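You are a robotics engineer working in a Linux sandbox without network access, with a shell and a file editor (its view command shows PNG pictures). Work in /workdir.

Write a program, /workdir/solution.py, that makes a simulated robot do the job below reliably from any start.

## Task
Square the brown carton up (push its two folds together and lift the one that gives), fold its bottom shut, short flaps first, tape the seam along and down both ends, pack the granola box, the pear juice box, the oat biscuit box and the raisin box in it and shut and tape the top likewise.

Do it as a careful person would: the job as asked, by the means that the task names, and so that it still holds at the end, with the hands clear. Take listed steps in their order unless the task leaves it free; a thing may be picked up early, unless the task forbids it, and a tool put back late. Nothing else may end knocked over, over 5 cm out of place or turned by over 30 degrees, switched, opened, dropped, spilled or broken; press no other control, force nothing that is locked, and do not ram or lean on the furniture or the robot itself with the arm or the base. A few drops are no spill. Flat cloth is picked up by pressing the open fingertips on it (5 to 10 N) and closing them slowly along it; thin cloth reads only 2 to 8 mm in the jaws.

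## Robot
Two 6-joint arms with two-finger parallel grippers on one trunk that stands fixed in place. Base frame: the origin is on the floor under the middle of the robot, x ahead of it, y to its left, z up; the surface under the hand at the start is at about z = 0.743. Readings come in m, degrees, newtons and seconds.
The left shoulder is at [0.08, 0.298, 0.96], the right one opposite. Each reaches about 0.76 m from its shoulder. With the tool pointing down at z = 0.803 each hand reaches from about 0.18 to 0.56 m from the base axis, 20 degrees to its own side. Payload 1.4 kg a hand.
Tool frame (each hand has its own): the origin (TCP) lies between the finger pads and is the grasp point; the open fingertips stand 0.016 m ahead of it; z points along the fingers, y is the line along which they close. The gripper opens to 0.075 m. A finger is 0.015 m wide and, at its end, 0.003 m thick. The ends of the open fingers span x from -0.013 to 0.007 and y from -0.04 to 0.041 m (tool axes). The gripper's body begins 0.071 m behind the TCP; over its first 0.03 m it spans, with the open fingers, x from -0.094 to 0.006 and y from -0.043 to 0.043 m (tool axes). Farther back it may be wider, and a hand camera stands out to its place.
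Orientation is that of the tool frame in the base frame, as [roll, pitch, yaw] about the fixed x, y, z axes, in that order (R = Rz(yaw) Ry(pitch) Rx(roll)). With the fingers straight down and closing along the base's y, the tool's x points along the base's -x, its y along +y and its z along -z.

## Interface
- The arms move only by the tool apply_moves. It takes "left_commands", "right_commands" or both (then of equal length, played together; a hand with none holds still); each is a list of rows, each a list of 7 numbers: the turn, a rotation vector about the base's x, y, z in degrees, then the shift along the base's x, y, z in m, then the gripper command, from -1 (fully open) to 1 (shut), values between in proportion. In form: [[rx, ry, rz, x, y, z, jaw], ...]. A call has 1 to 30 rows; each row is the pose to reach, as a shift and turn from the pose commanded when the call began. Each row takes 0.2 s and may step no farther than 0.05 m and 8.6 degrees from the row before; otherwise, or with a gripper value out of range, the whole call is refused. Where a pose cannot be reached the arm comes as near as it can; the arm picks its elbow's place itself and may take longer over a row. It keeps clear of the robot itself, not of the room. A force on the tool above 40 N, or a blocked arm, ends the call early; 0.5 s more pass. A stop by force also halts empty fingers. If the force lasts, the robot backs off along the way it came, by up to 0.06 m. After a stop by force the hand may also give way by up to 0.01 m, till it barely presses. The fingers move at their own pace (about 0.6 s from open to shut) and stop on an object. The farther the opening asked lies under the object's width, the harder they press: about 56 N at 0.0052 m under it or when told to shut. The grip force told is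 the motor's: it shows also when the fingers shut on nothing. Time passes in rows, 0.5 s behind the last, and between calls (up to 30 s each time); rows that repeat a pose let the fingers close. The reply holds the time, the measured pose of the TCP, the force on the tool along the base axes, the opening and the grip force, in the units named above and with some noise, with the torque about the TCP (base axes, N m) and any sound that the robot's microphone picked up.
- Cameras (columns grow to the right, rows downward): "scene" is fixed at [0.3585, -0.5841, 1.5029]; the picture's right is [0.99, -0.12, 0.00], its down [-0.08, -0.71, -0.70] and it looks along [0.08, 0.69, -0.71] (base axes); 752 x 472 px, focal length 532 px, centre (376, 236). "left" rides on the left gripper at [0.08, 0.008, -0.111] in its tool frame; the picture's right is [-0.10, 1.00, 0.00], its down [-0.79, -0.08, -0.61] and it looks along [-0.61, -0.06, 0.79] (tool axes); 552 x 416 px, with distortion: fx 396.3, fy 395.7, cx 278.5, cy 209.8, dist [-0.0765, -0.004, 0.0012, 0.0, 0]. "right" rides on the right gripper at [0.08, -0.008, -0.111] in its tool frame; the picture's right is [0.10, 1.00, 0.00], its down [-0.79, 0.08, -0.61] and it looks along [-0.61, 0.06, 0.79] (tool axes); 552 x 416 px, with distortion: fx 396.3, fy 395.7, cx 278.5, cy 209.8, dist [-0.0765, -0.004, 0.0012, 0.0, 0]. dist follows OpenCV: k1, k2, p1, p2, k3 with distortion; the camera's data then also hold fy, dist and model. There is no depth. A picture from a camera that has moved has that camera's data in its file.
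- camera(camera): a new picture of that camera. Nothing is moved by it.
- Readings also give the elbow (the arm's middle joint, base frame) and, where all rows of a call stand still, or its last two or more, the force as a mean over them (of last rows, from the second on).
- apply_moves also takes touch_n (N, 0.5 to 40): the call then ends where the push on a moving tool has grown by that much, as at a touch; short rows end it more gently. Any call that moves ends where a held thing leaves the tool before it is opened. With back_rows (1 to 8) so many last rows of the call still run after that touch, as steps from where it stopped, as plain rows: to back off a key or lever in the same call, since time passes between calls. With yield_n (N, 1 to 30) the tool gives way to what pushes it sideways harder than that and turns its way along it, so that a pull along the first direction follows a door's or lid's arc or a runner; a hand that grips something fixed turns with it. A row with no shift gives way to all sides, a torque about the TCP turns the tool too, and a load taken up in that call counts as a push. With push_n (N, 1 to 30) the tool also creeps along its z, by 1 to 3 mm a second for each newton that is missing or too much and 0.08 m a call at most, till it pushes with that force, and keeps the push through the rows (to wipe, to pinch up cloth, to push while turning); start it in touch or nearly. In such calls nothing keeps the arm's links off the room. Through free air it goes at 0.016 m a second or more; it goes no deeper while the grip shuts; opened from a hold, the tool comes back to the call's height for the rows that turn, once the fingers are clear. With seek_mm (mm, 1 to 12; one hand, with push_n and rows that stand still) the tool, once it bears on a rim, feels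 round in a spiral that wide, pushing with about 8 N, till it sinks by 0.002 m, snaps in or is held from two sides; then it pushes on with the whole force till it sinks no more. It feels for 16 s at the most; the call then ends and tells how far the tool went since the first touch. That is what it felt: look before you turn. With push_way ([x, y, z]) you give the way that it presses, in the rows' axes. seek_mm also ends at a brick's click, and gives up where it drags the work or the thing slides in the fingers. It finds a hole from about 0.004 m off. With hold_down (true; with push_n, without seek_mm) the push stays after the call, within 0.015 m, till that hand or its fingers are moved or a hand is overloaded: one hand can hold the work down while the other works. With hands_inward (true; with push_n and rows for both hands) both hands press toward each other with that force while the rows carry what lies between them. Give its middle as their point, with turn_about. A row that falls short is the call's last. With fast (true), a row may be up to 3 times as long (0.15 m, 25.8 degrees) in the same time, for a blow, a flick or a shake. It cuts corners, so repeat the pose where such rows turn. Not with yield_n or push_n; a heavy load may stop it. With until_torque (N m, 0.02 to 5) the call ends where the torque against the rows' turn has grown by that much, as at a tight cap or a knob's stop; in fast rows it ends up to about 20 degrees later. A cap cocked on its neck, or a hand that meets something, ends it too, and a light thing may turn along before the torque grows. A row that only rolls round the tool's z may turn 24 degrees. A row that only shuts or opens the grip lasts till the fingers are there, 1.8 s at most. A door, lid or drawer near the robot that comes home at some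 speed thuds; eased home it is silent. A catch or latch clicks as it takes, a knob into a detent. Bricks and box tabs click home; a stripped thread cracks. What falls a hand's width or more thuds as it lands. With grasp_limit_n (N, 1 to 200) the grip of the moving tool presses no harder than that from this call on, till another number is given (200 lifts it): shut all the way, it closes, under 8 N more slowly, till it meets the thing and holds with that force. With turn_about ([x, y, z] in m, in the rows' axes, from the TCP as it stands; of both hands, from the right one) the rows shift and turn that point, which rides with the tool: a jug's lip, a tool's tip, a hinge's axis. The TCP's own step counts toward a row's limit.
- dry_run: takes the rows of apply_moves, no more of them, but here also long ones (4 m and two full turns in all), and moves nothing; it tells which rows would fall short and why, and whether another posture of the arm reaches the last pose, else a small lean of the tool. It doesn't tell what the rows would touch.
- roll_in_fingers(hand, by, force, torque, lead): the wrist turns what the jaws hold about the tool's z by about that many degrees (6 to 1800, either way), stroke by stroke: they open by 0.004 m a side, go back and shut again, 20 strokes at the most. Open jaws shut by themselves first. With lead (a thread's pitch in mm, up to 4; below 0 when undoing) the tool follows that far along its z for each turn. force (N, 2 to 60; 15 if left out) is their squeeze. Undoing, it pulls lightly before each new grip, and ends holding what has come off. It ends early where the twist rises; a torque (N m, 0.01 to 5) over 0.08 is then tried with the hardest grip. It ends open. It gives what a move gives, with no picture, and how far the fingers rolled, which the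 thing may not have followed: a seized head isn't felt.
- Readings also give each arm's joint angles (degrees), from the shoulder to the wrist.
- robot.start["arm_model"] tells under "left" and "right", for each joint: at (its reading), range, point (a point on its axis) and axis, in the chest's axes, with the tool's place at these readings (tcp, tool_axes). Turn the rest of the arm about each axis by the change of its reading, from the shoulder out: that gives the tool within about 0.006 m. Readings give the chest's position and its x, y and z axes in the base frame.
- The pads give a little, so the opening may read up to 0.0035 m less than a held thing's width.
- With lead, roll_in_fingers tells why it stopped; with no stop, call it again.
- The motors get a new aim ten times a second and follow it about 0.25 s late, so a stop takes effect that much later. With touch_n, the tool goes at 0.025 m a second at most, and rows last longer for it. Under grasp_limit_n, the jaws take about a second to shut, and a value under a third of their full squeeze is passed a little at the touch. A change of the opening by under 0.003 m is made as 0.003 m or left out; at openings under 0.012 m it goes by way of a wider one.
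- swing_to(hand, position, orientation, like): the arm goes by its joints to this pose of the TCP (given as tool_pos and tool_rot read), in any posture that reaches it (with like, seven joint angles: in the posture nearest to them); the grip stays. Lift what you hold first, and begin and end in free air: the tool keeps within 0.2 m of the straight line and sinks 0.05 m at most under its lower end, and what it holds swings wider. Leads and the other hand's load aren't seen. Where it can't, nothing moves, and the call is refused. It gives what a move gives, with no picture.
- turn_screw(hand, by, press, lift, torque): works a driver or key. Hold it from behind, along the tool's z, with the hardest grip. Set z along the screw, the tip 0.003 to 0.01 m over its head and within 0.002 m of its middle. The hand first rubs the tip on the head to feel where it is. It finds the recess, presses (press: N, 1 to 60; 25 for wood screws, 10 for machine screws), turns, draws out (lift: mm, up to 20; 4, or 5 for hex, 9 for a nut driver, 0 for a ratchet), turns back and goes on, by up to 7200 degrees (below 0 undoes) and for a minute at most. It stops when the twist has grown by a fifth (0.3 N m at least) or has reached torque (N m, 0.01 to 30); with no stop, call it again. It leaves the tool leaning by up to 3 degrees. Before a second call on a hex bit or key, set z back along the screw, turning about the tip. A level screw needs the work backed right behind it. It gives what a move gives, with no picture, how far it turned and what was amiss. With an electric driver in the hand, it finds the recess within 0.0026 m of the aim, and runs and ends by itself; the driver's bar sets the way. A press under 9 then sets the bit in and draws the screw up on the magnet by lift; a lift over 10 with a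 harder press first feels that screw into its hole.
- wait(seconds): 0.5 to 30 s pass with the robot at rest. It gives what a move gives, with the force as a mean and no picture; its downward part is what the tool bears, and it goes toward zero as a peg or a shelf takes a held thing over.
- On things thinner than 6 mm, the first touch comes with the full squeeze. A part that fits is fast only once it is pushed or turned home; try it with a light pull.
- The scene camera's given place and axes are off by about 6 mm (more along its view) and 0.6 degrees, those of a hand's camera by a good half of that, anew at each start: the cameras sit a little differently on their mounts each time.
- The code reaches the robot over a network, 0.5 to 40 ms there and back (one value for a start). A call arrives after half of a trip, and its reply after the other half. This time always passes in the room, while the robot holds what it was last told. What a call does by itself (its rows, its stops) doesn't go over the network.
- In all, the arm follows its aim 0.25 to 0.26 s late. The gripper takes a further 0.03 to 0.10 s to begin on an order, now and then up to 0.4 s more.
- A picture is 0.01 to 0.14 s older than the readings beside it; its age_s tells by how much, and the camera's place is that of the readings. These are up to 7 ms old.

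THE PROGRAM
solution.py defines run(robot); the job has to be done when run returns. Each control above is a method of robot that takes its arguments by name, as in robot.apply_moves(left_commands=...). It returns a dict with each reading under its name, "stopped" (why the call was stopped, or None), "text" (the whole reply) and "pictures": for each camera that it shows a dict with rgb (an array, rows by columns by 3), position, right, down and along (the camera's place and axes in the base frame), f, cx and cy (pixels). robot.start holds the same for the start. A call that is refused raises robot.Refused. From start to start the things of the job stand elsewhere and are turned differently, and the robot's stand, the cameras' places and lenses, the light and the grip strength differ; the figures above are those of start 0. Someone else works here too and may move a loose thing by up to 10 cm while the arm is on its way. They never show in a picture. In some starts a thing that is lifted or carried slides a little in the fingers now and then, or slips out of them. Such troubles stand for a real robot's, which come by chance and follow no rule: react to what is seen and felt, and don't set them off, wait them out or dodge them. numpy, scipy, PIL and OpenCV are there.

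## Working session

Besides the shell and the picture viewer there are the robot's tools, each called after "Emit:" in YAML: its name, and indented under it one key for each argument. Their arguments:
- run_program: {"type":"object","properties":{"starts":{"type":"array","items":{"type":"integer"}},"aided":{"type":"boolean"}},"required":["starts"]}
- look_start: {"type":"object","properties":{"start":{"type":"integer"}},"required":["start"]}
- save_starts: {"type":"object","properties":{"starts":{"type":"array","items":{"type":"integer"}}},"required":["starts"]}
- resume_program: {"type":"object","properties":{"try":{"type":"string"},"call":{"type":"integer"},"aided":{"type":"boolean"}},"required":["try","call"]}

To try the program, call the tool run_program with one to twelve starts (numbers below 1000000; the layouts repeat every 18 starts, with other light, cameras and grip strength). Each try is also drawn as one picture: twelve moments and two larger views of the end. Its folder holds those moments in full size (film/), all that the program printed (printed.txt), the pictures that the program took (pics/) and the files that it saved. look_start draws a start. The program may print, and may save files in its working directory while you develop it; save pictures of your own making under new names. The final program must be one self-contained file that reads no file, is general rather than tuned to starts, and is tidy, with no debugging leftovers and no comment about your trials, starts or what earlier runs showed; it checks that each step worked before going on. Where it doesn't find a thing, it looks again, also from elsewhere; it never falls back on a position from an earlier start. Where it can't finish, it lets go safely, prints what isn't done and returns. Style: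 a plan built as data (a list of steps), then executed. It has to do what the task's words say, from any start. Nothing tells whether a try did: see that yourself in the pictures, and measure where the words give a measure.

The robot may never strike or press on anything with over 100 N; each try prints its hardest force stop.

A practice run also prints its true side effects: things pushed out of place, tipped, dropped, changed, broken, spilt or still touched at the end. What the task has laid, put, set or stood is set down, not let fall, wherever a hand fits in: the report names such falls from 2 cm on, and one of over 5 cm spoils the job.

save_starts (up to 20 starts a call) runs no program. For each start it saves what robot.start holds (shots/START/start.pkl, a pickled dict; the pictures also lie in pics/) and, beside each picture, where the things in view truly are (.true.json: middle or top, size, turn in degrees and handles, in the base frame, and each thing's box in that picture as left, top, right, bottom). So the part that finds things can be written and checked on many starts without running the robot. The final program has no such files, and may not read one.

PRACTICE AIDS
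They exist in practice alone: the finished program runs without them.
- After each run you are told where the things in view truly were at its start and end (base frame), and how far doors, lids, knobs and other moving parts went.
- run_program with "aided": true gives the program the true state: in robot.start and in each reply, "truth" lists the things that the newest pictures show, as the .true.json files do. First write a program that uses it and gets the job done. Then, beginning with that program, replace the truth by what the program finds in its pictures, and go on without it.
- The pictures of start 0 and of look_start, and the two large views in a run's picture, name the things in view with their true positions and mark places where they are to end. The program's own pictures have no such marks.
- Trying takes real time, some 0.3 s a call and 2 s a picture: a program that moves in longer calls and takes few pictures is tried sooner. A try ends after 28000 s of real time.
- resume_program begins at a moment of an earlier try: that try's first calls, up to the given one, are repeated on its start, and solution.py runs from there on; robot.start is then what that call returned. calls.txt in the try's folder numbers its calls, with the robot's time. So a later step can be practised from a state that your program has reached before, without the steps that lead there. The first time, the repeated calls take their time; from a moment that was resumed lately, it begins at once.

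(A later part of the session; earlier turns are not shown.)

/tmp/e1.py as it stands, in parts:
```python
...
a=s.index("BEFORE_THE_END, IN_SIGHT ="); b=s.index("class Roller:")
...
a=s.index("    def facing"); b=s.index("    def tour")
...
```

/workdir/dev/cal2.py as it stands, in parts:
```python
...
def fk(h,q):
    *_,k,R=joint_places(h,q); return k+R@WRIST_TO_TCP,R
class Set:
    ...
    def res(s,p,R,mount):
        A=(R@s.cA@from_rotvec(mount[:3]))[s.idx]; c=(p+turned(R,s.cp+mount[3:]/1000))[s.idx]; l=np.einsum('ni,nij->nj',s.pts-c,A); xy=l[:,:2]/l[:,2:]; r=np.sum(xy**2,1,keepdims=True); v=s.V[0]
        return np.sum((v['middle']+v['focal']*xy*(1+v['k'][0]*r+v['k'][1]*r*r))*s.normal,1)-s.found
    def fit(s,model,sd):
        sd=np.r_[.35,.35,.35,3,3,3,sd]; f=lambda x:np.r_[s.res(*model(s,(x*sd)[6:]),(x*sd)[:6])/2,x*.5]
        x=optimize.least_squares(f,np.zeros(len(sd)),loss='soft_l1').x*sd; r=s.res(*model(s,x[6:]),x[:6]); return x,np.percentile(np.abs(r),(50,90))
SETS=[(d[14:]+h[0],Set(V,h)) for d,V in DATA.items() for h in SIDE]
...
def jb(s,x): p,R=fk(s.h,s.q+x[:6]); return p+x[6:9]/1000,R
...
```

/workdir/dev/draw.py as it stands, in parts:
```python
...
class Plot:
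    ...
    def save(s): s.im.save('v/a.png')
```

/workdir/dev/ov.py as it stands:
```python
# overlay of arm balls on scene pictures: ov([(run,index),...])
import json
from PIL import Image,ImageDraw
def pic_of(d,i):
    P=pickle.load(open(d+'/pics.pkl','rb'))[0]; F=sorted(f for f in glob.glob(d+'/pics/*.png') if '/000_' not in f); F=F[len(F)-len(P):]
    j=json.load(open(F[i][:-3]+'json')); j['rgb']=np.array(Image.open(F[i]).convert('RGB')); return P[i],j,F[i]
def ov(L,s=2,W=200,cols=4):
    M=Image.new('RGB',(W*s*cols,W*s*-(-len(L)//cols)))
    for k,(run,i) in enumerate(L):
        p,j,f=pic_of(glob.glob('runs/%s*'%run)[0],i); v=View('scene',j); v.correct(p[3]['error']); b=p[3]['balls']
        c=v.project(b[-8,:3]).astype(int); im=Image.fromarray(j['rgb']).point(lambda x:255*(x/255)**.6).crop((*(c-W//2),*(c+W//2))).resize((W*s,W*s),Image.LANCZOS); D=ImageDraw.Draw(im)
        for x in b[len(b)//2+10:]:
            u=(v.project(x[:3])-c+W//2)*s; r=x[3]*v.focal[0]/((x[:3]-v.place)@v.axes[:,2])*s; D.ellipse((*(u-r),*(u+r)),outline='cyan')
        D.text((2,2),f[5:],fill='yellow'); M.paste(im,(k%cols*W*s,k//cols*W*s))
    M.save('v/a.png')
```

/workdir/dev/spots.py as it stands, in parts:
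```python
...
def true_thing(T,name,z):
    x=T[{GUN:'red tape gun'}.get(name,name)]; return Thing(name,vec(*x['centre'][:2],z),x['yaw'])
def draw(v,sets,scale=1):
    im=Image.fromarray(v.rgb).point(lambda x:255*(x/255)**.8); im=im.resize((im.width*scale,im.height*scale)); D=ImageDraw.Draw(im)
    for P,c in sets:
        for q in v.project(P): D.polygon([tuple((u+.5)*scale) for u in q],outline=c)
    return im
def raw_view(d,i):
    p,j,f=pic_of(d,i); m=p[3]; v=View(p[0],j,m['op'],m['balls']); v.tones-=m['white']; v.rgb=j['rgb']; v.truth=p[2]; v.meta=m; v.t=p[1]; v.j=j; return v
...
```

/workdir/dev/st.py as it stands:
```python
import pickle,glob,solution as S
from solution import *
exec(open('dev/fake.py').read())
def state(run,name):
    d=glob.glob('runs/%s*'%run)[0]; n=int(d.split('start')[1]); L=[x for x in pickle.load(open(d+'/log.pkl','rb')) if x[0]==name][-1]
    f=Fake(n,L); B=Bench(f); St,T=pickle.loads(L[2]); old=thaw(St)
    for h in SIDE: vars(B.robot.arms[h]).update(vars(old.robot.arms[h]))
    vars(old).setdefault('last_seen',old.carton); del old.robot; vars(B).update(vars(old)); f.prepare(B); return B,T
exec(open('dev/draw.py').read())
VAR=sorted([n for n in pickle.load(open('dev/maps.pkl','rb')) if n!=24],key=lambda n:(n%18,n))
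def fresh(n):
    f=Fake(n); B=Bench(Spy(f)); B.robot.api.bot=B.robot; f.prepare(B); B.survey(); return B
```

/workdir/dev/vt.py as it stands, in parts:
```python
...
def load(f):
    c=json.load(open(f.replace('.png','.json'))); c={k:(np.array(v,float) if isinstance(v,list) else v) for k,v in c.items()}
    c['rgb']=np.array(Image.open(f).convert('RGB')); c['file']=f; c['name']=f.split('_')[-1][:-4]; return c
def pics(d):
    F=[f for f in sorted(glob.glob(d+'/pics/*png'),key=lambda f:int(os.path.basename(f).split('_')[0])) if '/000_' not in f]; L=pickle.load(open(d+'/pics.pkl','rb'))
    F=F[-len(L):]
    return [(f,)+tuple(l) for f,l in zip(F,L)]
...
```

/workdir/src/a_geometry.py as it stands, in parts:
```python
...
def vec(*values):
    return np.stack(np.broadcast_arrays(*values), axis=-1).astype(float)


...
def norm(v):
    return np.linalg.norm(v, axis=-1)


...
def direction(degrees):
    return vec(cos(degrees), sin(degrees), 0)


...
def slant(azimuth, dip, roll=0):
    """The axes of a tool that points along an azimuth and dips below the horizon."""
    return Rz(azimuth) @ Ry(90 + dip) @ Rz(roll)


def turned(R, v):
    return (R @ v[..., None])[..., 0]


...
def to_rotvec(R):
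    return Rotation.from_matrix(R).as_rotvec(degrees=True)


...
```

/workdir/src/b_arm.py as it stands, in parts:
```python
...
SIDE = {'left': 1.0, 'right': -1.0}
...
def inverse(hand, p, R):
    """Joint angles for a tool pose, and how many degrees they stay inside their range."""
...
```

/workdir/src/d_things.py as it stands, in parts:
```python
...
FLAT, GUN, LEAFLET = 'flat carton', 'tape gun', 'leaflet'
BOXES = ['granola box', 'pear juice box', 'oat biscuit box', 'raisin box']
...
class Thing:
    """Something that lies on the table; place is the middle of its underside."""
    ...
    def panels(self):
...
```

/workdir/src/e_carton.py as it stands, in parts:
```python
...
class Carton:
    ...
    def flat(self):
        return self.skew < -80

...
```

```bash
cd /workdir && python3 - <<'EOF'
exec(open('dev/spots.py').read()); exec(open('dev/cal2.py').read())
s=dict(SETS)['3l']; d='runs/091_start3'; M=Image.new('RGB',(552*3,416)); 
PP=pickle.load(open(d+'/pics.pkl','rb'))[0]; T0={}
for p in PP[:18]: T0.update(p[2])
z=.744; c=T0['brown carton']; flat=Thing(FLAT,vec(*c['centre'][:2],z)+.085*direction(c['yaw']),c['yaw'])
for k,i in enumerate((24,26,49)):
    v=raw_view(d,i); x=[w for w in s.V if w['i']==i][0]; v.place,v.axes=x['pose']; print(v.j.get('age_s'))
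    M.paste(draw(v,[(true_thing(T0,n,z).panels(),'cyan') for n in BOXES]+[(flat.panels(),'cyan')]),(k*552,0))
M.save('v/a.png')
EOF
grep -n "" runs/091_start3/calls.txt | sed -n 44,48p
```

```text
0.038
0.015
0.025
44:44 53.1 s apply_moves
45:45 53.1 s camera
46:46 54.6 s apply_moves
47:47 54.6 s camera
48:48 56.2 s apply_moves
```

View /workdir/v/a.png

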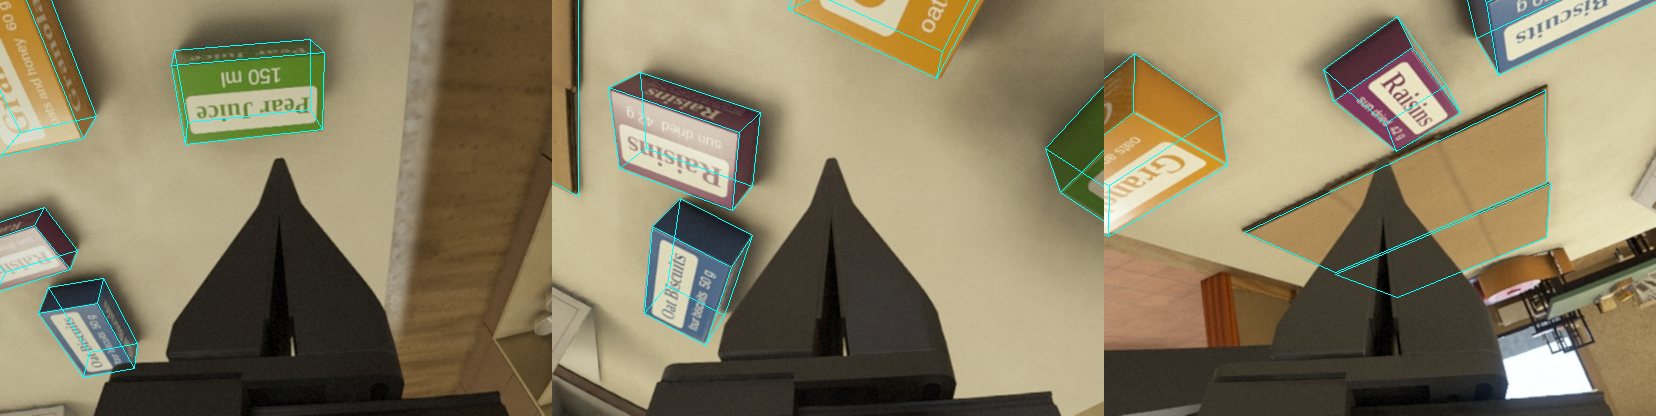

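```bash
cd /workdir && cat >> dev/cal2.py <<'EOF'
def jac(s):
    if not hasattr(s,'J'):
        s.J=np.stack([np.c_[(fk(s.h,s.q+.01*e)[0]-s.p),np.radians(to_rotvec(fk(s.h,s.q+.01*e)[1]@np.swapaxes(s.R,1,2)))]/np.radians(.01) for e in np.eye(6)],-1)
    return s.J
def comp(s,t,lam=0): J=jac(s); return np.degrees(turned(np.swapaxes(J,1,2)@np.linalg.inv(J@np.swapaxes(J,1,2)+lam**2*np.eye(6)),np.r_[t/1000,0,0,0]))
def lin(s,x): return fk(s.h,s.q+x[:6]+comp(s,x[6:9]))
def dls(s,x): return fk(s.h,s.q+x[:6]+comp(s,x[6:9],.03+x[9]/100))
def clp(s,x): return fk(s.h,s.q+x[:6]+np.clip(comp(s,x[6:9]),-10-x[9],10+x[9]))
def scl(s,x): c=comp(s,x[6:9]); k=np.minimum(1,(15+x[9])/norm(c))[:,None]; p,R=fk(s.h,s.q+x[:6]); return p+k*x[6:9]/1000,R
def aff(s,x): p,R=fk(s.h,s.q+x[:6]); return p+x[6:9]/1000+(s.p-vec(.45,0,.85))@x[9:].reshape(3,3).T/100,R
EOF
python3 - <<'EOF'
exec(open('dev/cal2.py').read())
for name in ('3l','16r','14r','17r'):
    s=dict(SETS)[name]
    for m,sd in ((jb,[]),(lin,[]),(dls,[3]),(clp,[5]),(scl,[5]),(aff,[3]*9)):
        x,r=s.fit(m,[1,1,1,4,4,4]+[20]*3+sd); print(name,m.__name__,r,x[6:])
s=dict(SETS)['3l']; x,r=s.fit(jb,[.1,.1,.1,4,4,4]+[20]*3); print(x,r); r=np.abs(s.res(*jb(s,x[6:]),x[:6]))
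print([(v['i'],(s.p[i]*100).round().tolist(),float(np.median(r[s.idx==i]).round())) for i,v in enumerate(s.V)])
EOF
grep -h '!!' runs/091_start3/out.txt | cut -c1-250 | head
```

```text
3l jb [ 4.5 16.2] [-1.   2.3 -4.1  9.2  0.8 -2.2 22.4 10.9 -2.6]
3l lin [ 3.8 14.5] [-1.3  0.8 -0.9  7.9  0.9 -2.1 38.2  7.  -3.4]
3l dls [ 3.8 14.3] [-1.3  0.9 -0.8  7.8  0.9 -2.1 39.1  7.1 -3.  -1.1]
3l clp [ 3.8 14.5] [-1.3  0.8 -0.9  7.9  0.9 -2.1 38.2  7.  -3.4 23.9]
3l scl [2.5 7.1] [-1.1  0.6  1.1  5.2  1.4 -1.7 38.9  8.8 -2.  -0.6]
3l aff [ 3.1 12.1] [ 1.3  2.5 -2.3  6.5 -0.2  0.5  6.2 -9.9  4.5 -9.8  4.6 -3.8 -7.  -1.5 -0.2  7.2  0.6  0.6]
16r jb [2.1 5.4] [ 0.6  1.4  0.1  4.7  0.3  5.4 23.8 -7.8  4.9]
16r lin [2.1 5.5] [ 0.8  1.2  0.3  4.8  0.5  5.5 26.8 -8.3  4.2]
16r dls [2.1 5.4] [ 0.8  1.   0.3  4.8  0.4  5.5 27.5 -8.4  3.  -0.1]
16r clp [2.1 5.5] [ 0.8  1.2  0.3  4.8  0.5  5.5 26.8 -8.3  4.2  8.3]
16r scl [1.8 4.5] [ 0.5  1.   0.6  4.5  0.2  5.4 25.8 -7.2  2.4 -3. ]
16r aff [1.9 4.9] [-0.1  2.2 -0.4  4.5  0.7  4.6 17.  -2.2  9.2 -2.5 -1.5 -2.9  1.1 -0.3  0.3  2.8  0.3  3.2]
14r jb [1.9 4.4] [ 0.2  0.7  0.8  1.2  0.1  2.5 13.1 -4.1  4.7]
14r lin [1.9 4.6] [ 0.2  0.6  0.9  1.1  0.1  2.5 13.5 -3.9  4.6]
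14r dls [1.9 4.5] [ 0.2  0.6  1.   1.   0.1  2.5 13.6 -3.8  4.5 -1.2]
14r clp [1.9 4.6] [ 0.2  0.6  0.9  1.1  0.1  2.5 13.5 -3.9  4.6  4.1]
14r scl [1.9 4.4] [ 0.2  0.7  0.8  1.2  0.1  2.5 13.1 -4.1  4.7  2.3]
14r aff [1.7 4.2] [-0.1  1.   0.7  0.9  0.2  2.3  8.7 -2.5  8.  -1.4 -0.4 -1.2  0.1 -0.6 -0.3  1.8 -0.1  1.4]
17r jb [1.6 4. ] [ 0.1  0.6  0.5  1.9  0.8  1.8 13.1 -0.5  2.9]
17r lin [1.6 4. ] [ 0.1  0.5  0.7  1.8  0.8  1.8 13.7  0.5  2.6]
17r dls [1.6 3.9] [ 0.   0.4  0.9  1.7  0.8  1.8 14.   1.2  2.3 -0.3]
17r clp [1.6 4. ] [ 0.1  0.5  0.7  1.8  0.8  1.8 13.7  0.5  2.6  4.6]
17r scl [1.6 4. ] [ 0.1  0.6  0.5  1.9  0.8  1.8 13.2 -0.4  2.7  0.4]
17r aff [1.4 3.5] [-0.3  0.4  0.9  1.5  0.9  1.3  8.7  2.9  3.3 -1.7 -0.6 -1.1  0.7 -0.3 -0.3  0.9 -0.4  0.5]
[-0.8  0.3  0.4  3.6 -3.5  5.3 -1.   2.2 -4.   9.1  0.8 -2.2 22.5 10.8 -2.6] [ 4.5 16.2]
[(5, [23.0, 27.0, 102.0], 4.0), (7, [21.0, 20.0, 102.0], 6.0), (9, [15.0, 14.0, 102.0], 4.0), (14, [32.0, 21.0, 102.0], 1.0), (18, [42.0, 16.0, 96.0], 3.0), (19, [43.0, 12.0, 92.0], 4.0), (20, [38.0, 15.0, 94.0], 2.0), (21, [45.0, -0.0, 83.0], 7.0), (22, [40.0, 25.0, 88.0], 1.0), (23, [48.0, 14.0, 85.0], 4.0), (24, [48.0, 12.0, 91.0], 14.0), (25, [39.0, -6.0, 88.0], 15.0), (26, [52.0, -1.0, 82.0], 22.0), (27, [49.0, 1.0, 85.0], 15.0), (28, [49.0, 16.0, 88.0], 9.0), (29, [55.0, -3.0, 91.0], 6.0), (30, [40.0, -3.0, 86.0], 3.0), (31, [34.0, 11.0, 88.0], 1.0), (32, [33.0, 1.0, 91.0], 5.0), (33, [48.0, -5.0, 86.0], 9.0), (34, [34.0, -3.0, 88.0], 7.0), (35, [37.0, 4.0, 88.0], 4.0), (36, [40.0, 16.0, 95.0], 3.0), (37, [43.0, 21.0, 88.0], 1.0), (38, [50.0, -2.0, 90.0], 9.0), (39, [48.0, 8.0, 89.0], 2.0), (41, [37.0, 5.0, 90.0], 5.0), (42, [39.0, -13.0, 91.0], 4.0), (44, [40.0, 9.0, 91.0], 4.0), (45, [37.0, -2.0, 90.0], 7.0), (46, [44.0,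 4.0, 94.0], 4.0), (47, [55.0, 18.0, 86.0], 10.0), (48, [54.0, 17.0, 89.0], 5.0), (49, [56.0, -3.0, 87.0], 14.0), (50, [53.0, 1.0, 88.0], 4.0), (51, [48.0, 21.0, 88.0], 2.0)]<string>:42: RuntimeWarning: divide by zero encountered in divide
```

```bash
cd /workdir && cat >> dev/cal2.py <<'EOF'
def sclm(s,x): c=comp(s,x[6:9]); k=np.minimum(1,(11+x[9])/(np.abs(c).max(1)+1e-9))[:,None]; p,R=fk(s.h,s.q+x[:6]); return p+k*x[6:9]/1000,R
def scll(s,x): c=comp(s,x[6:9]); k=np.minimum(1,(11+x[9])/(np.abs(c).max(1)+1e-9))[:,None]; return fk(s.h,s.q+x[:6]+k*c)
def sclp(s,x): c=comp(s,x[6:9]); k=np.minimum(1,(11+x[9])/(np.abs(c).max(1)+1e-9))[:,None]**(1+x[10]); p,R=fk(s.h,s.q+x[:6]); return p+k*x[6:9]/1000,R
def fade(s,x): k=np.clip((s.q[:,2]-35-x[9])/(25+x[10]),0,1)[:,None]; p,R=fk(s.h,s.q+x[:6]); return p+k*x[6:9]/1000,R
def free(s,x): p,R=fk(s.h,s.q+x[:6]); return p+(1-np.abs(x[9:,None]+.01))*x[6:9]/1000,R
EOF
python3 - <<'EOF'
exec(open('dev/cal2.py').read())
for name in ('3l','16r','14r'):
    s=dict(SETS)[name]
    for m,sd in ((sclm,[5]),(scll,[5]),(sclp,[5,1]),(fade,[10,10])):
        x,r=s.fit(m,[.5,.7,.5,4,4,4]+[20]*3+sd); print(name,m.__name__,r,x[6:])
    x,r=s.fit(free,[.5,.7,.5,4,4,4]+[20]*3+[.3]*len(s.q)); print(r,x[:15]); c=comp(s,x[12:15]); r=np.abs(s.res(*free(s,x[6:]),x[:6]))
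    if name!='14r':
      for i in np.argsort(s.q[:,2])[:22]: print('   ',s.q[i].round(),'k %.2f'%(1-abs(x[15+i])),c[i].round(),np.median(r[s.idx==i]).round(1),(s.idx==i).sum())
EOF
```

```text
3l sclm [2.5 6.6] [-1.3  0.6  1.4  5.1  1.3 -1.8 40.1  8.4 -0.4  1.8]
3l scll [2.5 6.5] [-1.4  0.2  2.3  4.5  1.3 -1.8 44.   8.3  0.5  3.4]
3l sclp [2.3 5.7] [-0.8  0.1  2.4  3.8  1.5 -1.5 38.   7.  -0.2  2.5  0.7]
3l fade [2.7 6.8] [-0.9  1.1 -0.9  6.2  1.2 -1.5 28.8 11.8 -1.2 -2.8  7.3]
[1.6 4.3] [ 0.  -0.1 -0.  -1.4 -1.3  0.  -1.1  0.9 -0.1  5.9  1.2 -1.8 36.1 12.6 -1.9]
    [-27.  68.  38.  58.  11. -47.] k 0.18 [  3.  14. -28.  14.   1.   3.] 2.0 86
    [-16.  61.  39.  78.   8.  76.] k 0.28 [  2.  16. -31.  15.   0.   2.] 1.6 55
    [-51.  59.  39.  73. -15. -21.] k 0.45 [  4.   6. -10.   4.   1.   4.] 3.2 51
    [-31.  62.  39.  55.  26.  85.] k 0.30 [  3.  13. -25.  13.   1.   3.] 2.7 101
    [-71.  70.  41.  54. -70.  38.] k 0.80 [  4.  -6.  13. -18.   1.  12.] 1.2 53
    [-25.  54.  43.  80.  -9. -16.] k 0.39 [  3.  12. -21.   9.   0.   3.] 2.7 75
    [-21.  56.  44.  81.  -1. 103.] k 0.46 [  3.  13. -23.  10.  -0.   3.] 1.2 48
    [-23.  63.  47.  63.  26. -58.] k 0.31 [  3.  12. -23.  12.   0.   3.] 1.8 111
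    [ -5.  57.  50.  80.  26. -48.] k 0.44 [  2.  13. -25.  12.  -0.   2.] 0.8 24
    [-33.  51.  52.  45. -10. -71.] k 0.70 [  3.   8. -14.   6.   2.   3.] 3.9 17
    [-22.  54.  55.  60.  47. 102.] k 0.59 [  3.  11. -20.  12.   1.   4.] 2.0 95
    [-40.  41.  59.  73.  -3.  60.] k 0.91 [ 4.  6. -9.  3.  1.  4.] 1.2 71
    [-16.  45.  70.  57.   8. -19.] k 0.73 [  3.   8. -14.   6.   0.   3.] 1.2 75
    [-60.  53.  71.  75. -55.  17.] k 0.83 [ 5. -0.  0. -7. -2.  8.] 1.6 38
    [ -8.  57.  72.  67.  62. -94.] k 0.70 [  2.   9. -18.  12.  -1.   5.] 2.8 60
    [-11.  36.  78.  65.  17.  97.] k 0.84 [  3.   8. -13.   5.   0.   3.] 0.7 57
    [-60.  39.  80.  62. -26.  95.] k 0.96 [ 5.  1. -1. -2. -0.  6.] 2.3 36
    [-35.  41.  85.  15.  10. -28.] k 0.99 [ 4.  5. -8.  4.  2.  3.] 2.1 62
    [ -20.   44.   91.    8.   44. -102.] k 0.99 [  3.   6. -11.   7.   2.   3.] 1.6 72
    [-45.  31.  95.  31. -16. -73.] k 0.91 [ 5.  3. -5.  0.  2.  5.] 3.1 100
    [-25.  18.  97.  40.   8.  17.] k 0.92 [ 4.  6. -8.  2.  2.  4.] 1.2 102
    [-14.  11.  97.  48.  20.  21.] k 0.91 [ 3.  7. -8.  2.  1.  3.] 1.1 108
16r sclm [1.8 4.5] [ 0.5  1.   0.5  4.5  0.2  5.4 25.8 -7.4  2.4 -1.6]
16r scll [1.9 4.5] [ 0.6  0.9  0.6  4.6  0.3  5.5 27.7 -7.5  2.4 -0.5]
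16r sclp [1.8 4.3] [ 0.5  1.   0.5  4.5  0.2  5.4 25.2 -7.2  2.   0.4  1.5]
16r fade [1.9 5. ] [ 0.6  1.   0.3  4.8  0.4  5.4 24.9 -7.9  2.5  7.5 -4.7]
[1.3 3.6] [-0.2 -0.   0.  -2.5  0.7  1.6  0.5  1.1  0.5  4.5  0.3  5.3 26.2 -7.7  4.4]
    [ 11.  62.  50.  41. -38.  85.] k 0.39 [ -1.   9. -19.  11.  -1.  -2.] 4.3 47
    [ 17.  60.  52.  31. -44. -38.] k 0.47 [ -2.   8. -16.  10.  -1.  -2.] 1.8 56
    [ 15.  59.  59.  45. -46.  98.] k 0.62 [ -2.   7. -15.   9.  -0.  -2.] 1.2 83
    [57. 57. 60. 56. 35. 40.] k 0.86 [-3.  1. -3. -0. -0. -4.] 1.4 76
    [ 54.  62.  62.  70.  39. -62.] k 0.97 [-3.  1. -3. -0.  1. -4.] 1.3 29
    [ 11.  56.  66.  76. -51. -67.] k 0.72 [ -2.   7. -14.   9.   0.  -2.] 2.2 66
    [ 34.  44.  68.  68. -15.  96.] k 0.99 [-3.  5. -9.  5. -0. -3.] 2.2 57
    [ 25.  56.  69.   2. -13.  17.] k 0.87 [ -2.   5. -10.   6.  -2.  -1.] 1.0 34
    [ 37.  58.  71.  32.  44. -51.] k 0.96 [-3.  3. -6.  1. -1. -3.] 0.4 22
    [ 63.  41.  72.  38.  39. -27.] k 0.90 [-3.  0. -1. -1. -2. -4.] 1.2 38
    [49. 33. 73. 44. 14. 50.] k 0.99 [-3.  3. -5.  2. -2. -3.] 1.2 47
    [ 37.  42.  74.  22.  11. -89.] k 0.78 [-3.  4. -7.  3. -2. -2.] 1.9 46
    [  7.  56.  75.   1. -59.  17.] k 0.86 [ -1.   5. -12.   8.  -1.  -2.] 1.1 32
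    [ 42.  32.  78.  64.   6. -25.] k 1.00 [-3.  3. -6.  2. -0. -3.] 0.9 67
    [ 61.  43.  80.  23.  34. 108.] k 0.95 [-3.  1. -2. -1. -2. -3.] 0.9 79
    [  9.  41.  83.  35. -24. -72.] k 0.97 [ -1.   5. -10.   6.  -1.  -2.] 1.0 75
    [34. 25. 92. 28. 18. 40.] k 0.98 [-3.  3. -6.  2. -2. -2.] 1.4 48
    [32. 33. 95. 26. -1. -0.] k 0.93 [-3.  3. -6.  3. -1. -2.] 1.1 85
    [ 54.  46.  95.  26.  60. -43.] k 0.78 [-3. -0. -1. -5. -1. -7.] 1.5 54
    [ -5.  37. 101.   8. -45. -47.] k 0.98 [-1.  4. -9.  5. -0. -1.] 1.2 68
    [ 58.  27. 102.  46.  38.  29.] k 0.82 [-4.  0. -1. -2. -0. -5.] 1.2 70
    [ 46.  -8. 103.  85.  -0.   0.] k 0.99 [-6.  3. -3.  1.  0. -6.] 1.0 45
14r sclm [1.9 4.4] [ 0.2  0.7  0.8  1.2  0.1  2.5 13.1 -4.2  4.6  2.6]
14r scll [1.9 4.6] [ 0.2  0.6  0.9  1.1  0.1  2.5 13.5 -3.9  4.6  3.1]
14r sclp [1.9 4.4] [ 0.2  0.7  0.8  1.2  0.1  2.5 13.1 -4.2  4.6  2.6 -0. ]
14r fade [1.9 4.5] [  0.2   0.6   1.    1.    0.1   2.5  13.2  -3.9   4.8 -13.  -10.2]
[1.5 3.7] [-0.2 -0.1  0.   3.3 -1.9 -0.3  0.3  0.7  0.7  1.2  0.1  2.5 15.3 -4.7  5.1]
```

```bash
cd /workdir && cat >> dev/cal2.py <<'EOF'
def err_fn(h,q,dq,t,L=10):
    p,R=fk(h,q); c=100*(inverse(h,p+t/100,R)[0]-q); return dq+c/np.maximum(np.abs(c).max(-1,keepdims=True)/L,1)
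def ofread(s,x): return fk(s.h,s.q+err_fn(s.h,s.q,x[:6],x[6:9]/1000,10+x[9]))
def ofreal(s,x):
    q=s.q
    for _ in range(4): q=s.q+err_fn(s.h,q,x[:6],x[6:9]/1000,10+x[9])
    return fk(s.h,q)
EOF
python3 - <<'EOF'
exec(open('dev/cal2.py').read())
X={}
for name,s in SETS:
    o=[]
    for m in (ofread,ofreal):
        x,r=s.fit(m,[.5,1,.5,4,4,4]+[20]*3+[3]); o+=[r]; X[name,m.__name__]=x
    print(name,*o,x)
pickle.dump(X,open('/tmp/X.pkl','wb'))
for m in ('ofread','ofreal'):
    def res(q0,own=False):
        o=[]
        for name,s in SETS:
            x=X[name,m]; q=q0*vec(SIDE[s.h],1,1,1,SIDE[s.h],SIDE[s.h])
            if own: st=pickle.load(open('shots/%s/start.pkl'%name[:-1],'rb')); q=inverse(s.h,vec(*st[s.h+'_tool_pos']),Rotation.from_euler('xyz',st[s.h+'_tool_rot'],degrees=True).as_matrix())[0]
            o.append((fk(s.h,q+x[6:12])[0]-fk(s.h,q)[0])*1000+x[12:15])
        return np.array(o)
    q1=vec(0,20,90,70,0,0); q0=optimize.least_squares(lambda q:np.r_[res(q).ravel()/2,(q-q1)/40],q1).x
    print(m,q0,fk('left',q0)[0]*100,res(q0).T,'own',res(q0,True).T,sep='\n')
EOF
```

```text
0l [1.1 2.7] [1.1 2.7] [-0.1  0.3  0.2 -1.4 -0.2 -2.8 -0.2  0.5  0.1  0.3 -0.3 -2.8  4.5  2.6  2.4  0. ]
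0r [1.7 4.2] [1.7 4.2] [-0.3 -0.2 -0.1 -1.5 -3.7  3.  -0.4  1.3  0.  -1.2 -2.2 -1.3  1.3 -3.8  4.7  0. ]
12l [1.3 3.2] [1.3 3.2] [ 0.6  0.1  0.  -0.3  1.5 -4.2  0.4  0.2  1.1  0.4  1.4  4.  10.  -1.4  3.6 -3. ]
12r [1.3 3.5] [1.2 3.5] [ 0.2 -0.1 -0.1 -2.  -1.5 -2.2 -0.2  1.3  0.5 -3.5 -0.8  0.5 -8.7 -2.8  8.8  0. ]
14l [1.3 3.4] [1.3 3.4] [ 0.   0.3  0.2 -0.9 -1.7  0.  -0.2  0.3 -0.   0.9 -0.4 -1.8  5.5  2.  -0.4  0. ]
14r [1.9 4.6] [1.9 4.6] [-0.3 -0.1 -0.   3.9 -1.7  0.2  0.1  0.5  1.   1.1  0.1  2.5 12.7 -3.9  3.5  2. ]
16l [1.8 4.6] [1.8 4.7] [-0.  -0.3 -0.2  3.  -0.3 -5.9 -0.2  1.2 -0.1 -0.9 -1.1  2.6 -1.  -2.7  6.3  0. ]
16r [1.9 4.5] [1.7 4.4] [-0.4 -0.1 -0.1 -1.9  1.3  1.5  0.5  1.   0.7  4.5  0.3  5.4 25.6 -8.1  3.2  0.8]
17l [1.2 3. ] [1.2 3.2] [-0.1 -0.4 -0.3  3.8 -0.4 -4.2 -0.5  0.1  0.5  0.5 -1.8 -0.7  6.1 -2.7 -0.3  0. ]
17r [1.6 4. ] [1.6 4. ] [-0.   0.   0.1  5.1 -1.8 -5.6  0.1  0.5  0.4  2.1  0.8  1.8 12.6 -1.4  1.4  4.7]
3l [2.5 6.5] [1.9 5. ] [ 0.1 -0.2 -0.2 -1.2 -0.4 -2.  -1.2  0.9  0.8  5.3  1.2 -1.7 36.4 12.   0.1  4.1]
3r [1.3 3.2] [1.3 3.3] [-0.2 -0.3 -0.3  2.3  3.2 -7.6  0.1  0.7 -0.  -2.2  0.5  3.  -7.  -2.5  4.7  0. ]
ofread
[ -2.   32.8 126.1  16.    7.3   1. ]
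[34.4 27.  73.3]
[[ 0.3  1.1 -0.  -2.5  0.6 -1.  -0.8 -0.5 -0.3 -1.5  5.2 -0.1]
 [ 0.4 -0.5 -0.2 -0.8  1.2 -1.9  0.8 -2.4 -0.1 -0.6 -1.3 -0.8]
 [ 0.2 -1.3  0.1  0.8 -1.2  0.8  0.2  0.5 -2.  -0.2 -0.4  0.8]]
own
[[  3.6   1.5   3.8   0.7   3.2   6.8   2.5   6.5   4.1   5.8  18.9   2.1]
 [  0.6   1.3   0.3   8.2  -1.8  -7.2   1.8  -5.6   1.8  -5.9 -10.3   0.6]
 [  0.1  -2.2  -0.1  -1.3  -1.5  -1.2  -0.4   0.9  -3.3  -1.8  -3.2   0. ]]
ofreal
[  2.1  34.1 118.2  24.7   7.    0.4]
[36.5 29.1 74.8]
[[ 0.7  1.4 -0.7 -2.1  0.8 -0.9 -0.7 -1.7 -0.1 -0.6  5.2 -0.1]
 [ 0.1 -0.3 -0.8 -1.5  0.8 -1.   1.1 -1.1 -0.6 -1.1  0.7 -1.3]
 [ 0.1 -1.6  0.3 -0.1 -1.1 -0.2 -0.3  0.9 -2.  -0.6 -0.8  0.5]]
own
[[ 3.4  1.6  4.3  0.7  2.6  6.1  2.4  4.7  3.7  4.9 14.5  2.2]
 [ 0.6  1.7  0.4  8.1 -1.6 -7.5  2.3 -6.3  1.6 -7.2 -4.4  0.6]
 [ 0.4 -2.  -0.8 -1.  -1.1 -2.  -0.3  1.2 -2.7 -1.5 -0.6  0.4]]
```

```bash
cd /workdir && cat >> dev/cal2.py <<'EOF'
Q0=vec(0,34,118,28,0,0)
def final(s,x,L=12,q0=Q0):
    t=fk(s.h,q0-x[:6])[0]-fk(s.h,q0)[0]; q=s.q
    for _ in range(4): q=s.q+err_fn(s.h,q,x[:6],t,L)
    return fk(s.h,q)
EOF
python3 - <<'EOF'
exec(open('dev/cal2.py').read())
for x0,z0 in ((.33,.745),(.37,.745),(.41,.745),(.37,.78),(.37,.82),(.37,.71)):
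  q0=inverse('left',vec(x0,.3,z0),slant(0,90))[0]
  print(x0,z0,q0,*[np.mean([s.fit(lambda s,x:final(s,x,L,q0),[.5,1,.5,4,4,4])[1] for n,s in SETS],0)*10 for L in (10,12,14)])
X={}
for name,s in SETS:
    x,r=s.fit(final,[.5,1,.5,4,4,4]); e=np.abs(s.res(*final(s,x[6:]),x[:6])); X[name]=x
    print(name,r,x,'tour',np.array([np.median(e[s.idx==i]) for i,v in enumerate(s.V) if v['i']<18]))
pickle.dump(X,open('dev/calX.pkl','wb'))
EOF
```

```text
0.33 0.745 [  0.   31.7 124.1  24.2  -0.    0. ] [15.8 40.9] [15.6 40.3] [15.6 40.3]
0.37 0.745 [  0.   37.6 112.9  29.5  -0.    0. ] [16.  41.4] [15.9 40.8] [15.7 40.7]
0.41 0.745 [  0.   43.9 100.7  35.5  -0.    0. ] [16.3 42.2] [16.2 41.8] [16.1 41.6]
0.37 0.78 [  0.   32.3 111.6  36.1  -0.    0. ] [15.9 41.5] [15.9 41.1] [15.7 40.9]
0.37 0.82 [  0.   27.2 108.8  44.1  -0.    0. ] [16.2 42.2] [16.  41.8] [16.  41.4]
0.37 0.71 [  0.   43.5 113.1  23.4  -0.    0. ] [16.1 41.6] [15.8 40.7] [15.8 40.8]
0l [1.1 2.8] [-0.1  0.   0.6 -1.8  0.7 -3.2 -0.2  0.4  0.4 -0.  -0.2 -3.3] tour [0.9 0.9 0.8 0.9 0.7 0.5 1.1 1. ]
0r [1.7 4.4] [-0.3 -0.4  0.1 -1.3 -3.1  3.2 -0.4  1.7  0.1 -1.3 -2.1 -1.5] tour [1.4 1.2 1.4 1.2]
12l [1.3 3.6] [ 0.4  0.1 -0.   0.6  1.6 -3.4  0.4  0.7 -0.2  1.3  1.3  4. ] tour [0.9 1.6 1.3 1.4 0.8 0.8 1.2 1.3]
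12r [1.3 3.6] [ 0.2  1.1 -1.6 -2.4 -5.8 -2.3 -0.1  1.5 -0.1 -3.  -0.8  2.6] tour [0.9 0.8 0.8 1.  0.9 0.9]
14l [1.3 3.5] [ 0.1 -0.7  1.6 -1.2  1.4  0.5 -0.2  0.3  0.1  0.7 -0.4 -3.5] tour [1.5 1.  1.  0.6 1.5 1.4 1. ]
14r [1.9 4.6] [-0.3  1.3 -1.8  3.2 -6.7  0.4  0.2  0.6  0.8  1.2  0.1  4.8] tour [2.2 1.7 2.4 0.8 1.7 2.1 2.4]
16l [1.8 4.7] [-0.  -1.3  1.1  2.8  3.2 -5.9 -0.3  1.1 -0.2 -0.8 -1.   0.9] tour [1.8 1.5 1.7 1.2 1.  1.6]
16r [1.8 4.8] [-0.4  1.7 -2.4 -2.  -4.8  1.6  0.8  1.4  0.   5.1  0.3  8.4] tour [1.6 1.4 1.2 3.5 4.6 1.4 1.8]
17l [1.3 3.3] [ 0.1 -0.3 -0.5  3.4 -1.  -3.5 -0.5  0.   0.4  0.5 -1.9 -0.5] tour [1.1 1.  1.3 1.1 0.6 1.4 1.1 1.1]
17r [1.7 4. ] [ 0.   1.5 -1.8  4.6 -7.4 -5.3  0.1  0.6  0.2  2.2  0.7  4.2] tour [2.  2.3 2.1 0.8 1.8 1.4 2.4]
3l [2.5 6.1] [ 0.2 -0.8  1.  -1.6  0.9 -0.5 -0.9  0.6  1.4  4.5  1.1 -3.1] tour [1.8 3.8 2.9 1.6]
3r [1.3 3.3] [-0.2  0.6 -1.4  2.1  0.  -7.7  0.1  0.7 -0.1 -2.1  0.5  4.4] tour [0.9 1.7 1.6 0.7 2.4 3.  1.  1.2]
```

```bash
cd /workdir && cp -r src src_pre_cal && grep -n "twist\|reading(\|inverse(\|forward(\|eyes\.error\|\.doubt(\|\.command" src/*.py dev/harness.py dev/fake.py | grep -v "^src/b_" | cut -c1-200; cat src/g_*.py
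```

```text
src/d_things.py:187:        doubt = self.doubt(views, 1.0)
src/d_things.py:209:                        [rise] + [spread[0], spread[0], spread[1]] * len(things), self.doubt(views, shared),
src/f_bench.py:64:        self.robot.arms[hand].twist = from_rotvec(camera_axes * mirror @ error[:3])
src/f_bench.py:96:            self.trust_camera(hand, self.eyes.error[hand])
src/f_bench.py:100:            return guess.fitted(views, doubt, self.eyes.doubt(views))
src/h_square.py:18:    wrist_roll = inverse('right', right - paddle @ PADDLE, paddle)[0][5]
dev/harness.py:34:                        a=s.bot.arms[h]; R=Rotation.from_euler('xyz',r[h+'_tool_rot'],degrees=True).as_matrix(); p=vec(*r[h+'_tool_pos']); q=inverse(h,p,R)[0]; p=p+R@a.twist@a.aim.po
dev/harness.py:65:    v=_view(B,camera); a=B.robot.api; a.pics[-1].append(dict(op=B.robot.opening(camera) if camera in SIDE else 0,balls=v.balls,white=B.eyes.white[camera].copy(),error=B.eyes.error[ca
dev/harness.py:102:        if n=='survey': print(errs_of(B),{h:to_rotvec(a.twist).round(1) for h,a in B.robot.arms.items()}); report(B)
dev/harness.py:109:    R=B.carton.R; o=truth_of(a.now,B.carton); mm=lambda v:(v@R*1000).round().astype(int); g=a.now.get('red tape gun'); p,Rr=B.robot.reading('right')
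dev/harness.py:111:          'gun',mm(vec(*g['centre'])-p-Rr@B.robot.arms['right'].twist@TAPING.in_tool(vec(0,0,.029))) if g else '',' '.join(x for x in flaps_of(a.now).split() if x[-3:]!='=90'),B.rob
dev/harness.py:113:    a=r.arms[h]; q=inverse(h,*r.reading(h))[0]; lag=inverse(h,a.command.p,a.command.R)[0]-q
dev/fake.py:17:                a=s.B.robot.arms[h]; p,R=S.forward(h,a.q); s.d[h+'_tool_pos']=p; s.d[h+'_tool_rot']=S.Rotation.from_matrix(R).as_euler('xyz',degrees=True)


# ---------------------------------------------------------------- moving the carton between two fingertips

ENOUGH = 0.02       # room to spare beyond which one posture is as good as another
HOLDABLE = 0.005    # the least room with which the fingertips hold the carton well


def side_of(carton, bearing):
    """Where a fingertip meets the side of the carton that faces a bearing, and which way it pushes."""
    height = 0.0 if carton.flat else carton.centre[2] - carton.place[2] + 0.02 * abs(cos(carton.tip))
    half = (carton if carton.flat else replace(carton, skew=0.0)).half_extent()
    return carton.place + Rz(carton.yaw) @ (direction(bearing) * half) + height * UP, -direction(carton.yaw + bearing)


def two_tip_hold(bench, path, bearing):
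    """The best way for both hands to hold the carton along a path, the left one on the side facing a bearing."""
    robot, stages, least = bench.robot, [{} for _ in path], 1.0
    swivel, dip, roll, share = combinations(range(-90, 91, 15), (25, 40, 55, 70, 85), (0, 180), (0, 0.5, 1))
    for hand, facing in (('left', bearing), ('right', bearing + 180)):
        tests = []
        for carton, stage in zip(path, stages):
            spot, inward = side_of(carton, facing)
            R = slant(path[0].yaw + facing + 180 + swivel + share * (carton.yaw - path[0].yaw), dip)
            other = robot.arms['left'].joints(stage['left'])[0] if stage else None
            tests.append((Aim(spot, R @ Rz(heading(inward @ R) + 90 + roll), inward), bench.surroundings() + carton.blocks(), other))
        ends = [(aims.shifted(0.03 * (UP - aims.force)), *rest) for aims, *rest in (tests[0], tests[-1])]
        spare = robot.comfort(hand, tests + ends, 0.0)
        # A tip that leans into its push rises as the wrist gives, and would slip over a flat carton.
        awkward = np.abs(cos(swivel) * sin(2 * dip)) / 100 if path[0].flat else np.abs(dip - 45) / 30000
        best = np.argmax(np.minimum(spare, ENOUGH) - awkward - np.abs(swivel) / 30000)
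        least = min(least, spare[best])
        for stage, (aims, *_) in zip(stages, tests):
            stage[hand] = aims[best]
    return least, stages


def miss_between(carton, goal):
    return norm((carton.place - goal.place) * LEVEL) + 0.003 * abs(carton.yaw - goal.yaw)


def plan_shift(bench, goal):
    """The path that brings the carton nearest to the goal in one hold, and the hands' aims along it."""
    start, things = bench.carton, bench.surroundings()[1:]
    spots = [replace(goal, place=goal.place + vec(x, y, 0)) for x, y in ((0, 0), (-0.06, 0), (-0.1, 0.06))]
    paths = [[start.toward(spot, shift * min(1, k * haste), turn * k ** haste) for k in np.linspace(0, 1, 5)]
             for spot in spots for shift, turn, haste in zip(*combinations((1, 0.5), (1, 0.65, 0.35, 0), (1, 2)))]
    options = []
    for path in sorted(paths, key=lambda path: miss_between(path[-1], goal)):
        gaps = [distance_to(things, carton.outline() + 0.01 * UP).min() for carton in path]
        if (min(gaps) < min(0.008, gaps[0] - 0.003) or bench.table.distance(path[-1].place - 0.1 * UP) > -0.07
                or miss_between(path[-1], goal) > 0.9 * miss_between(start, goal)):
            continue
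        for bearing in (90, 0, 180) if start.flat or start.tip != -90 else (90,):
            options.append((*two_tip_hold(bench, path, bearing), path))
            if options[-1][0] > HOLDABLE:
                return options[-1][1:]
    if not options or max(option[0] for option in options) < 0:
        raise Failed('there is no way to slide the carton')
    return max(options, key=lambda option: option[0])[1:]


def each(stage, change):
    return {hand: change(aim) for hand, aim in stage.items()}


def land_on_table(bench, stage):
    """Bring shut fingertips down on the table; gives how far above their aims they come to rest."""
    robot = bench.robot
    robot.travel(bench.obstacles(), 0.0, **each(stage, lambda aim: aim.shifted(0.07 * UP)))
    robot.move(step=0.012, rest=0, **each(stage, lambda aim: aim.shifted(0.035 * UP)))
    robot.move(step=0.004, rest=2, **each(stage, lambda aim: aim.shifted(-0.006 * UP)))
    return {hand: (robot.place(hand) - aim.p) * UP for hand, aim in stage.items()}


def shift_carton(bench, goal):
    """Slide and turn the carton on the table, as far toward the goal as one hold allows."""
    robot, carton = bench.robot, bench.carton
    stages, path = plan_shift(bench, replace(carton, place=goal.place, yaw=goal.yaw))
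    beside = each(stages[0], lambda aim: aim.shifted(-0.028 * aim.force))
    if carton.flat:
        rise = land_on_table(bench, beside)
        stages = [{hand: aim.shifted(rise[hand], aim.force) for hand, aim in stage.items()} for stage in stages]
    else:
        robot.travel(bench.obstacles(), 0.0, **beside)
    squeeze, press = (7, 3 * UP) if carton.flat else (6 if carton.based else 3.5, ZERO)
    held = [each(stage, lambda aim: replace(aim, force=squeeze * aim.force - press)) for stage in stages]
    robot.follow([each(held[0], lambda aim: replace(aim, force=share * aim.force)) for share in np.linspace(0, 1, 8)], step=0.005)
    off, inward = {hand: robot.place(hand) - held[0][hand].p for hand in SIDE}, stages[0]['left'].force
    shoved = sum(off.values()) / 2 @ inward * inward
    ends = {hand: held[-1][hand].p + Rz(path[-1].yaw - carton.yaw) @ (off[hand] - shoved) for hand in SIDE}
    bench.carton = path[-1]
    robot.follow(held[1:], step=0.014)
    for _ in range(3):
        lag = {hand: (ends[hand] - robot.place(hand)) * LEVEL for hand in SIDE}
        print('      lag', *[(v * 1000).round() for v in lag.values()])
        if not 0.004 < max(map(norm, lag.values())) < 0.07:
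            break
        robot.move(step=0.008, **{hand: robot.aim(hand).shifted(lag[hand], robot.aim(hand).force) for hand in SIDE})
    robot.move(step=0.012, **each(stages[-1], lambda aim: aim.shifted(-0.03 * aim.force)))
    robot.move(rest=0, **each(stages[-1], lambda aim: aim.shifted(0.03 * (UP - aim.force))))
    bench.look()
```

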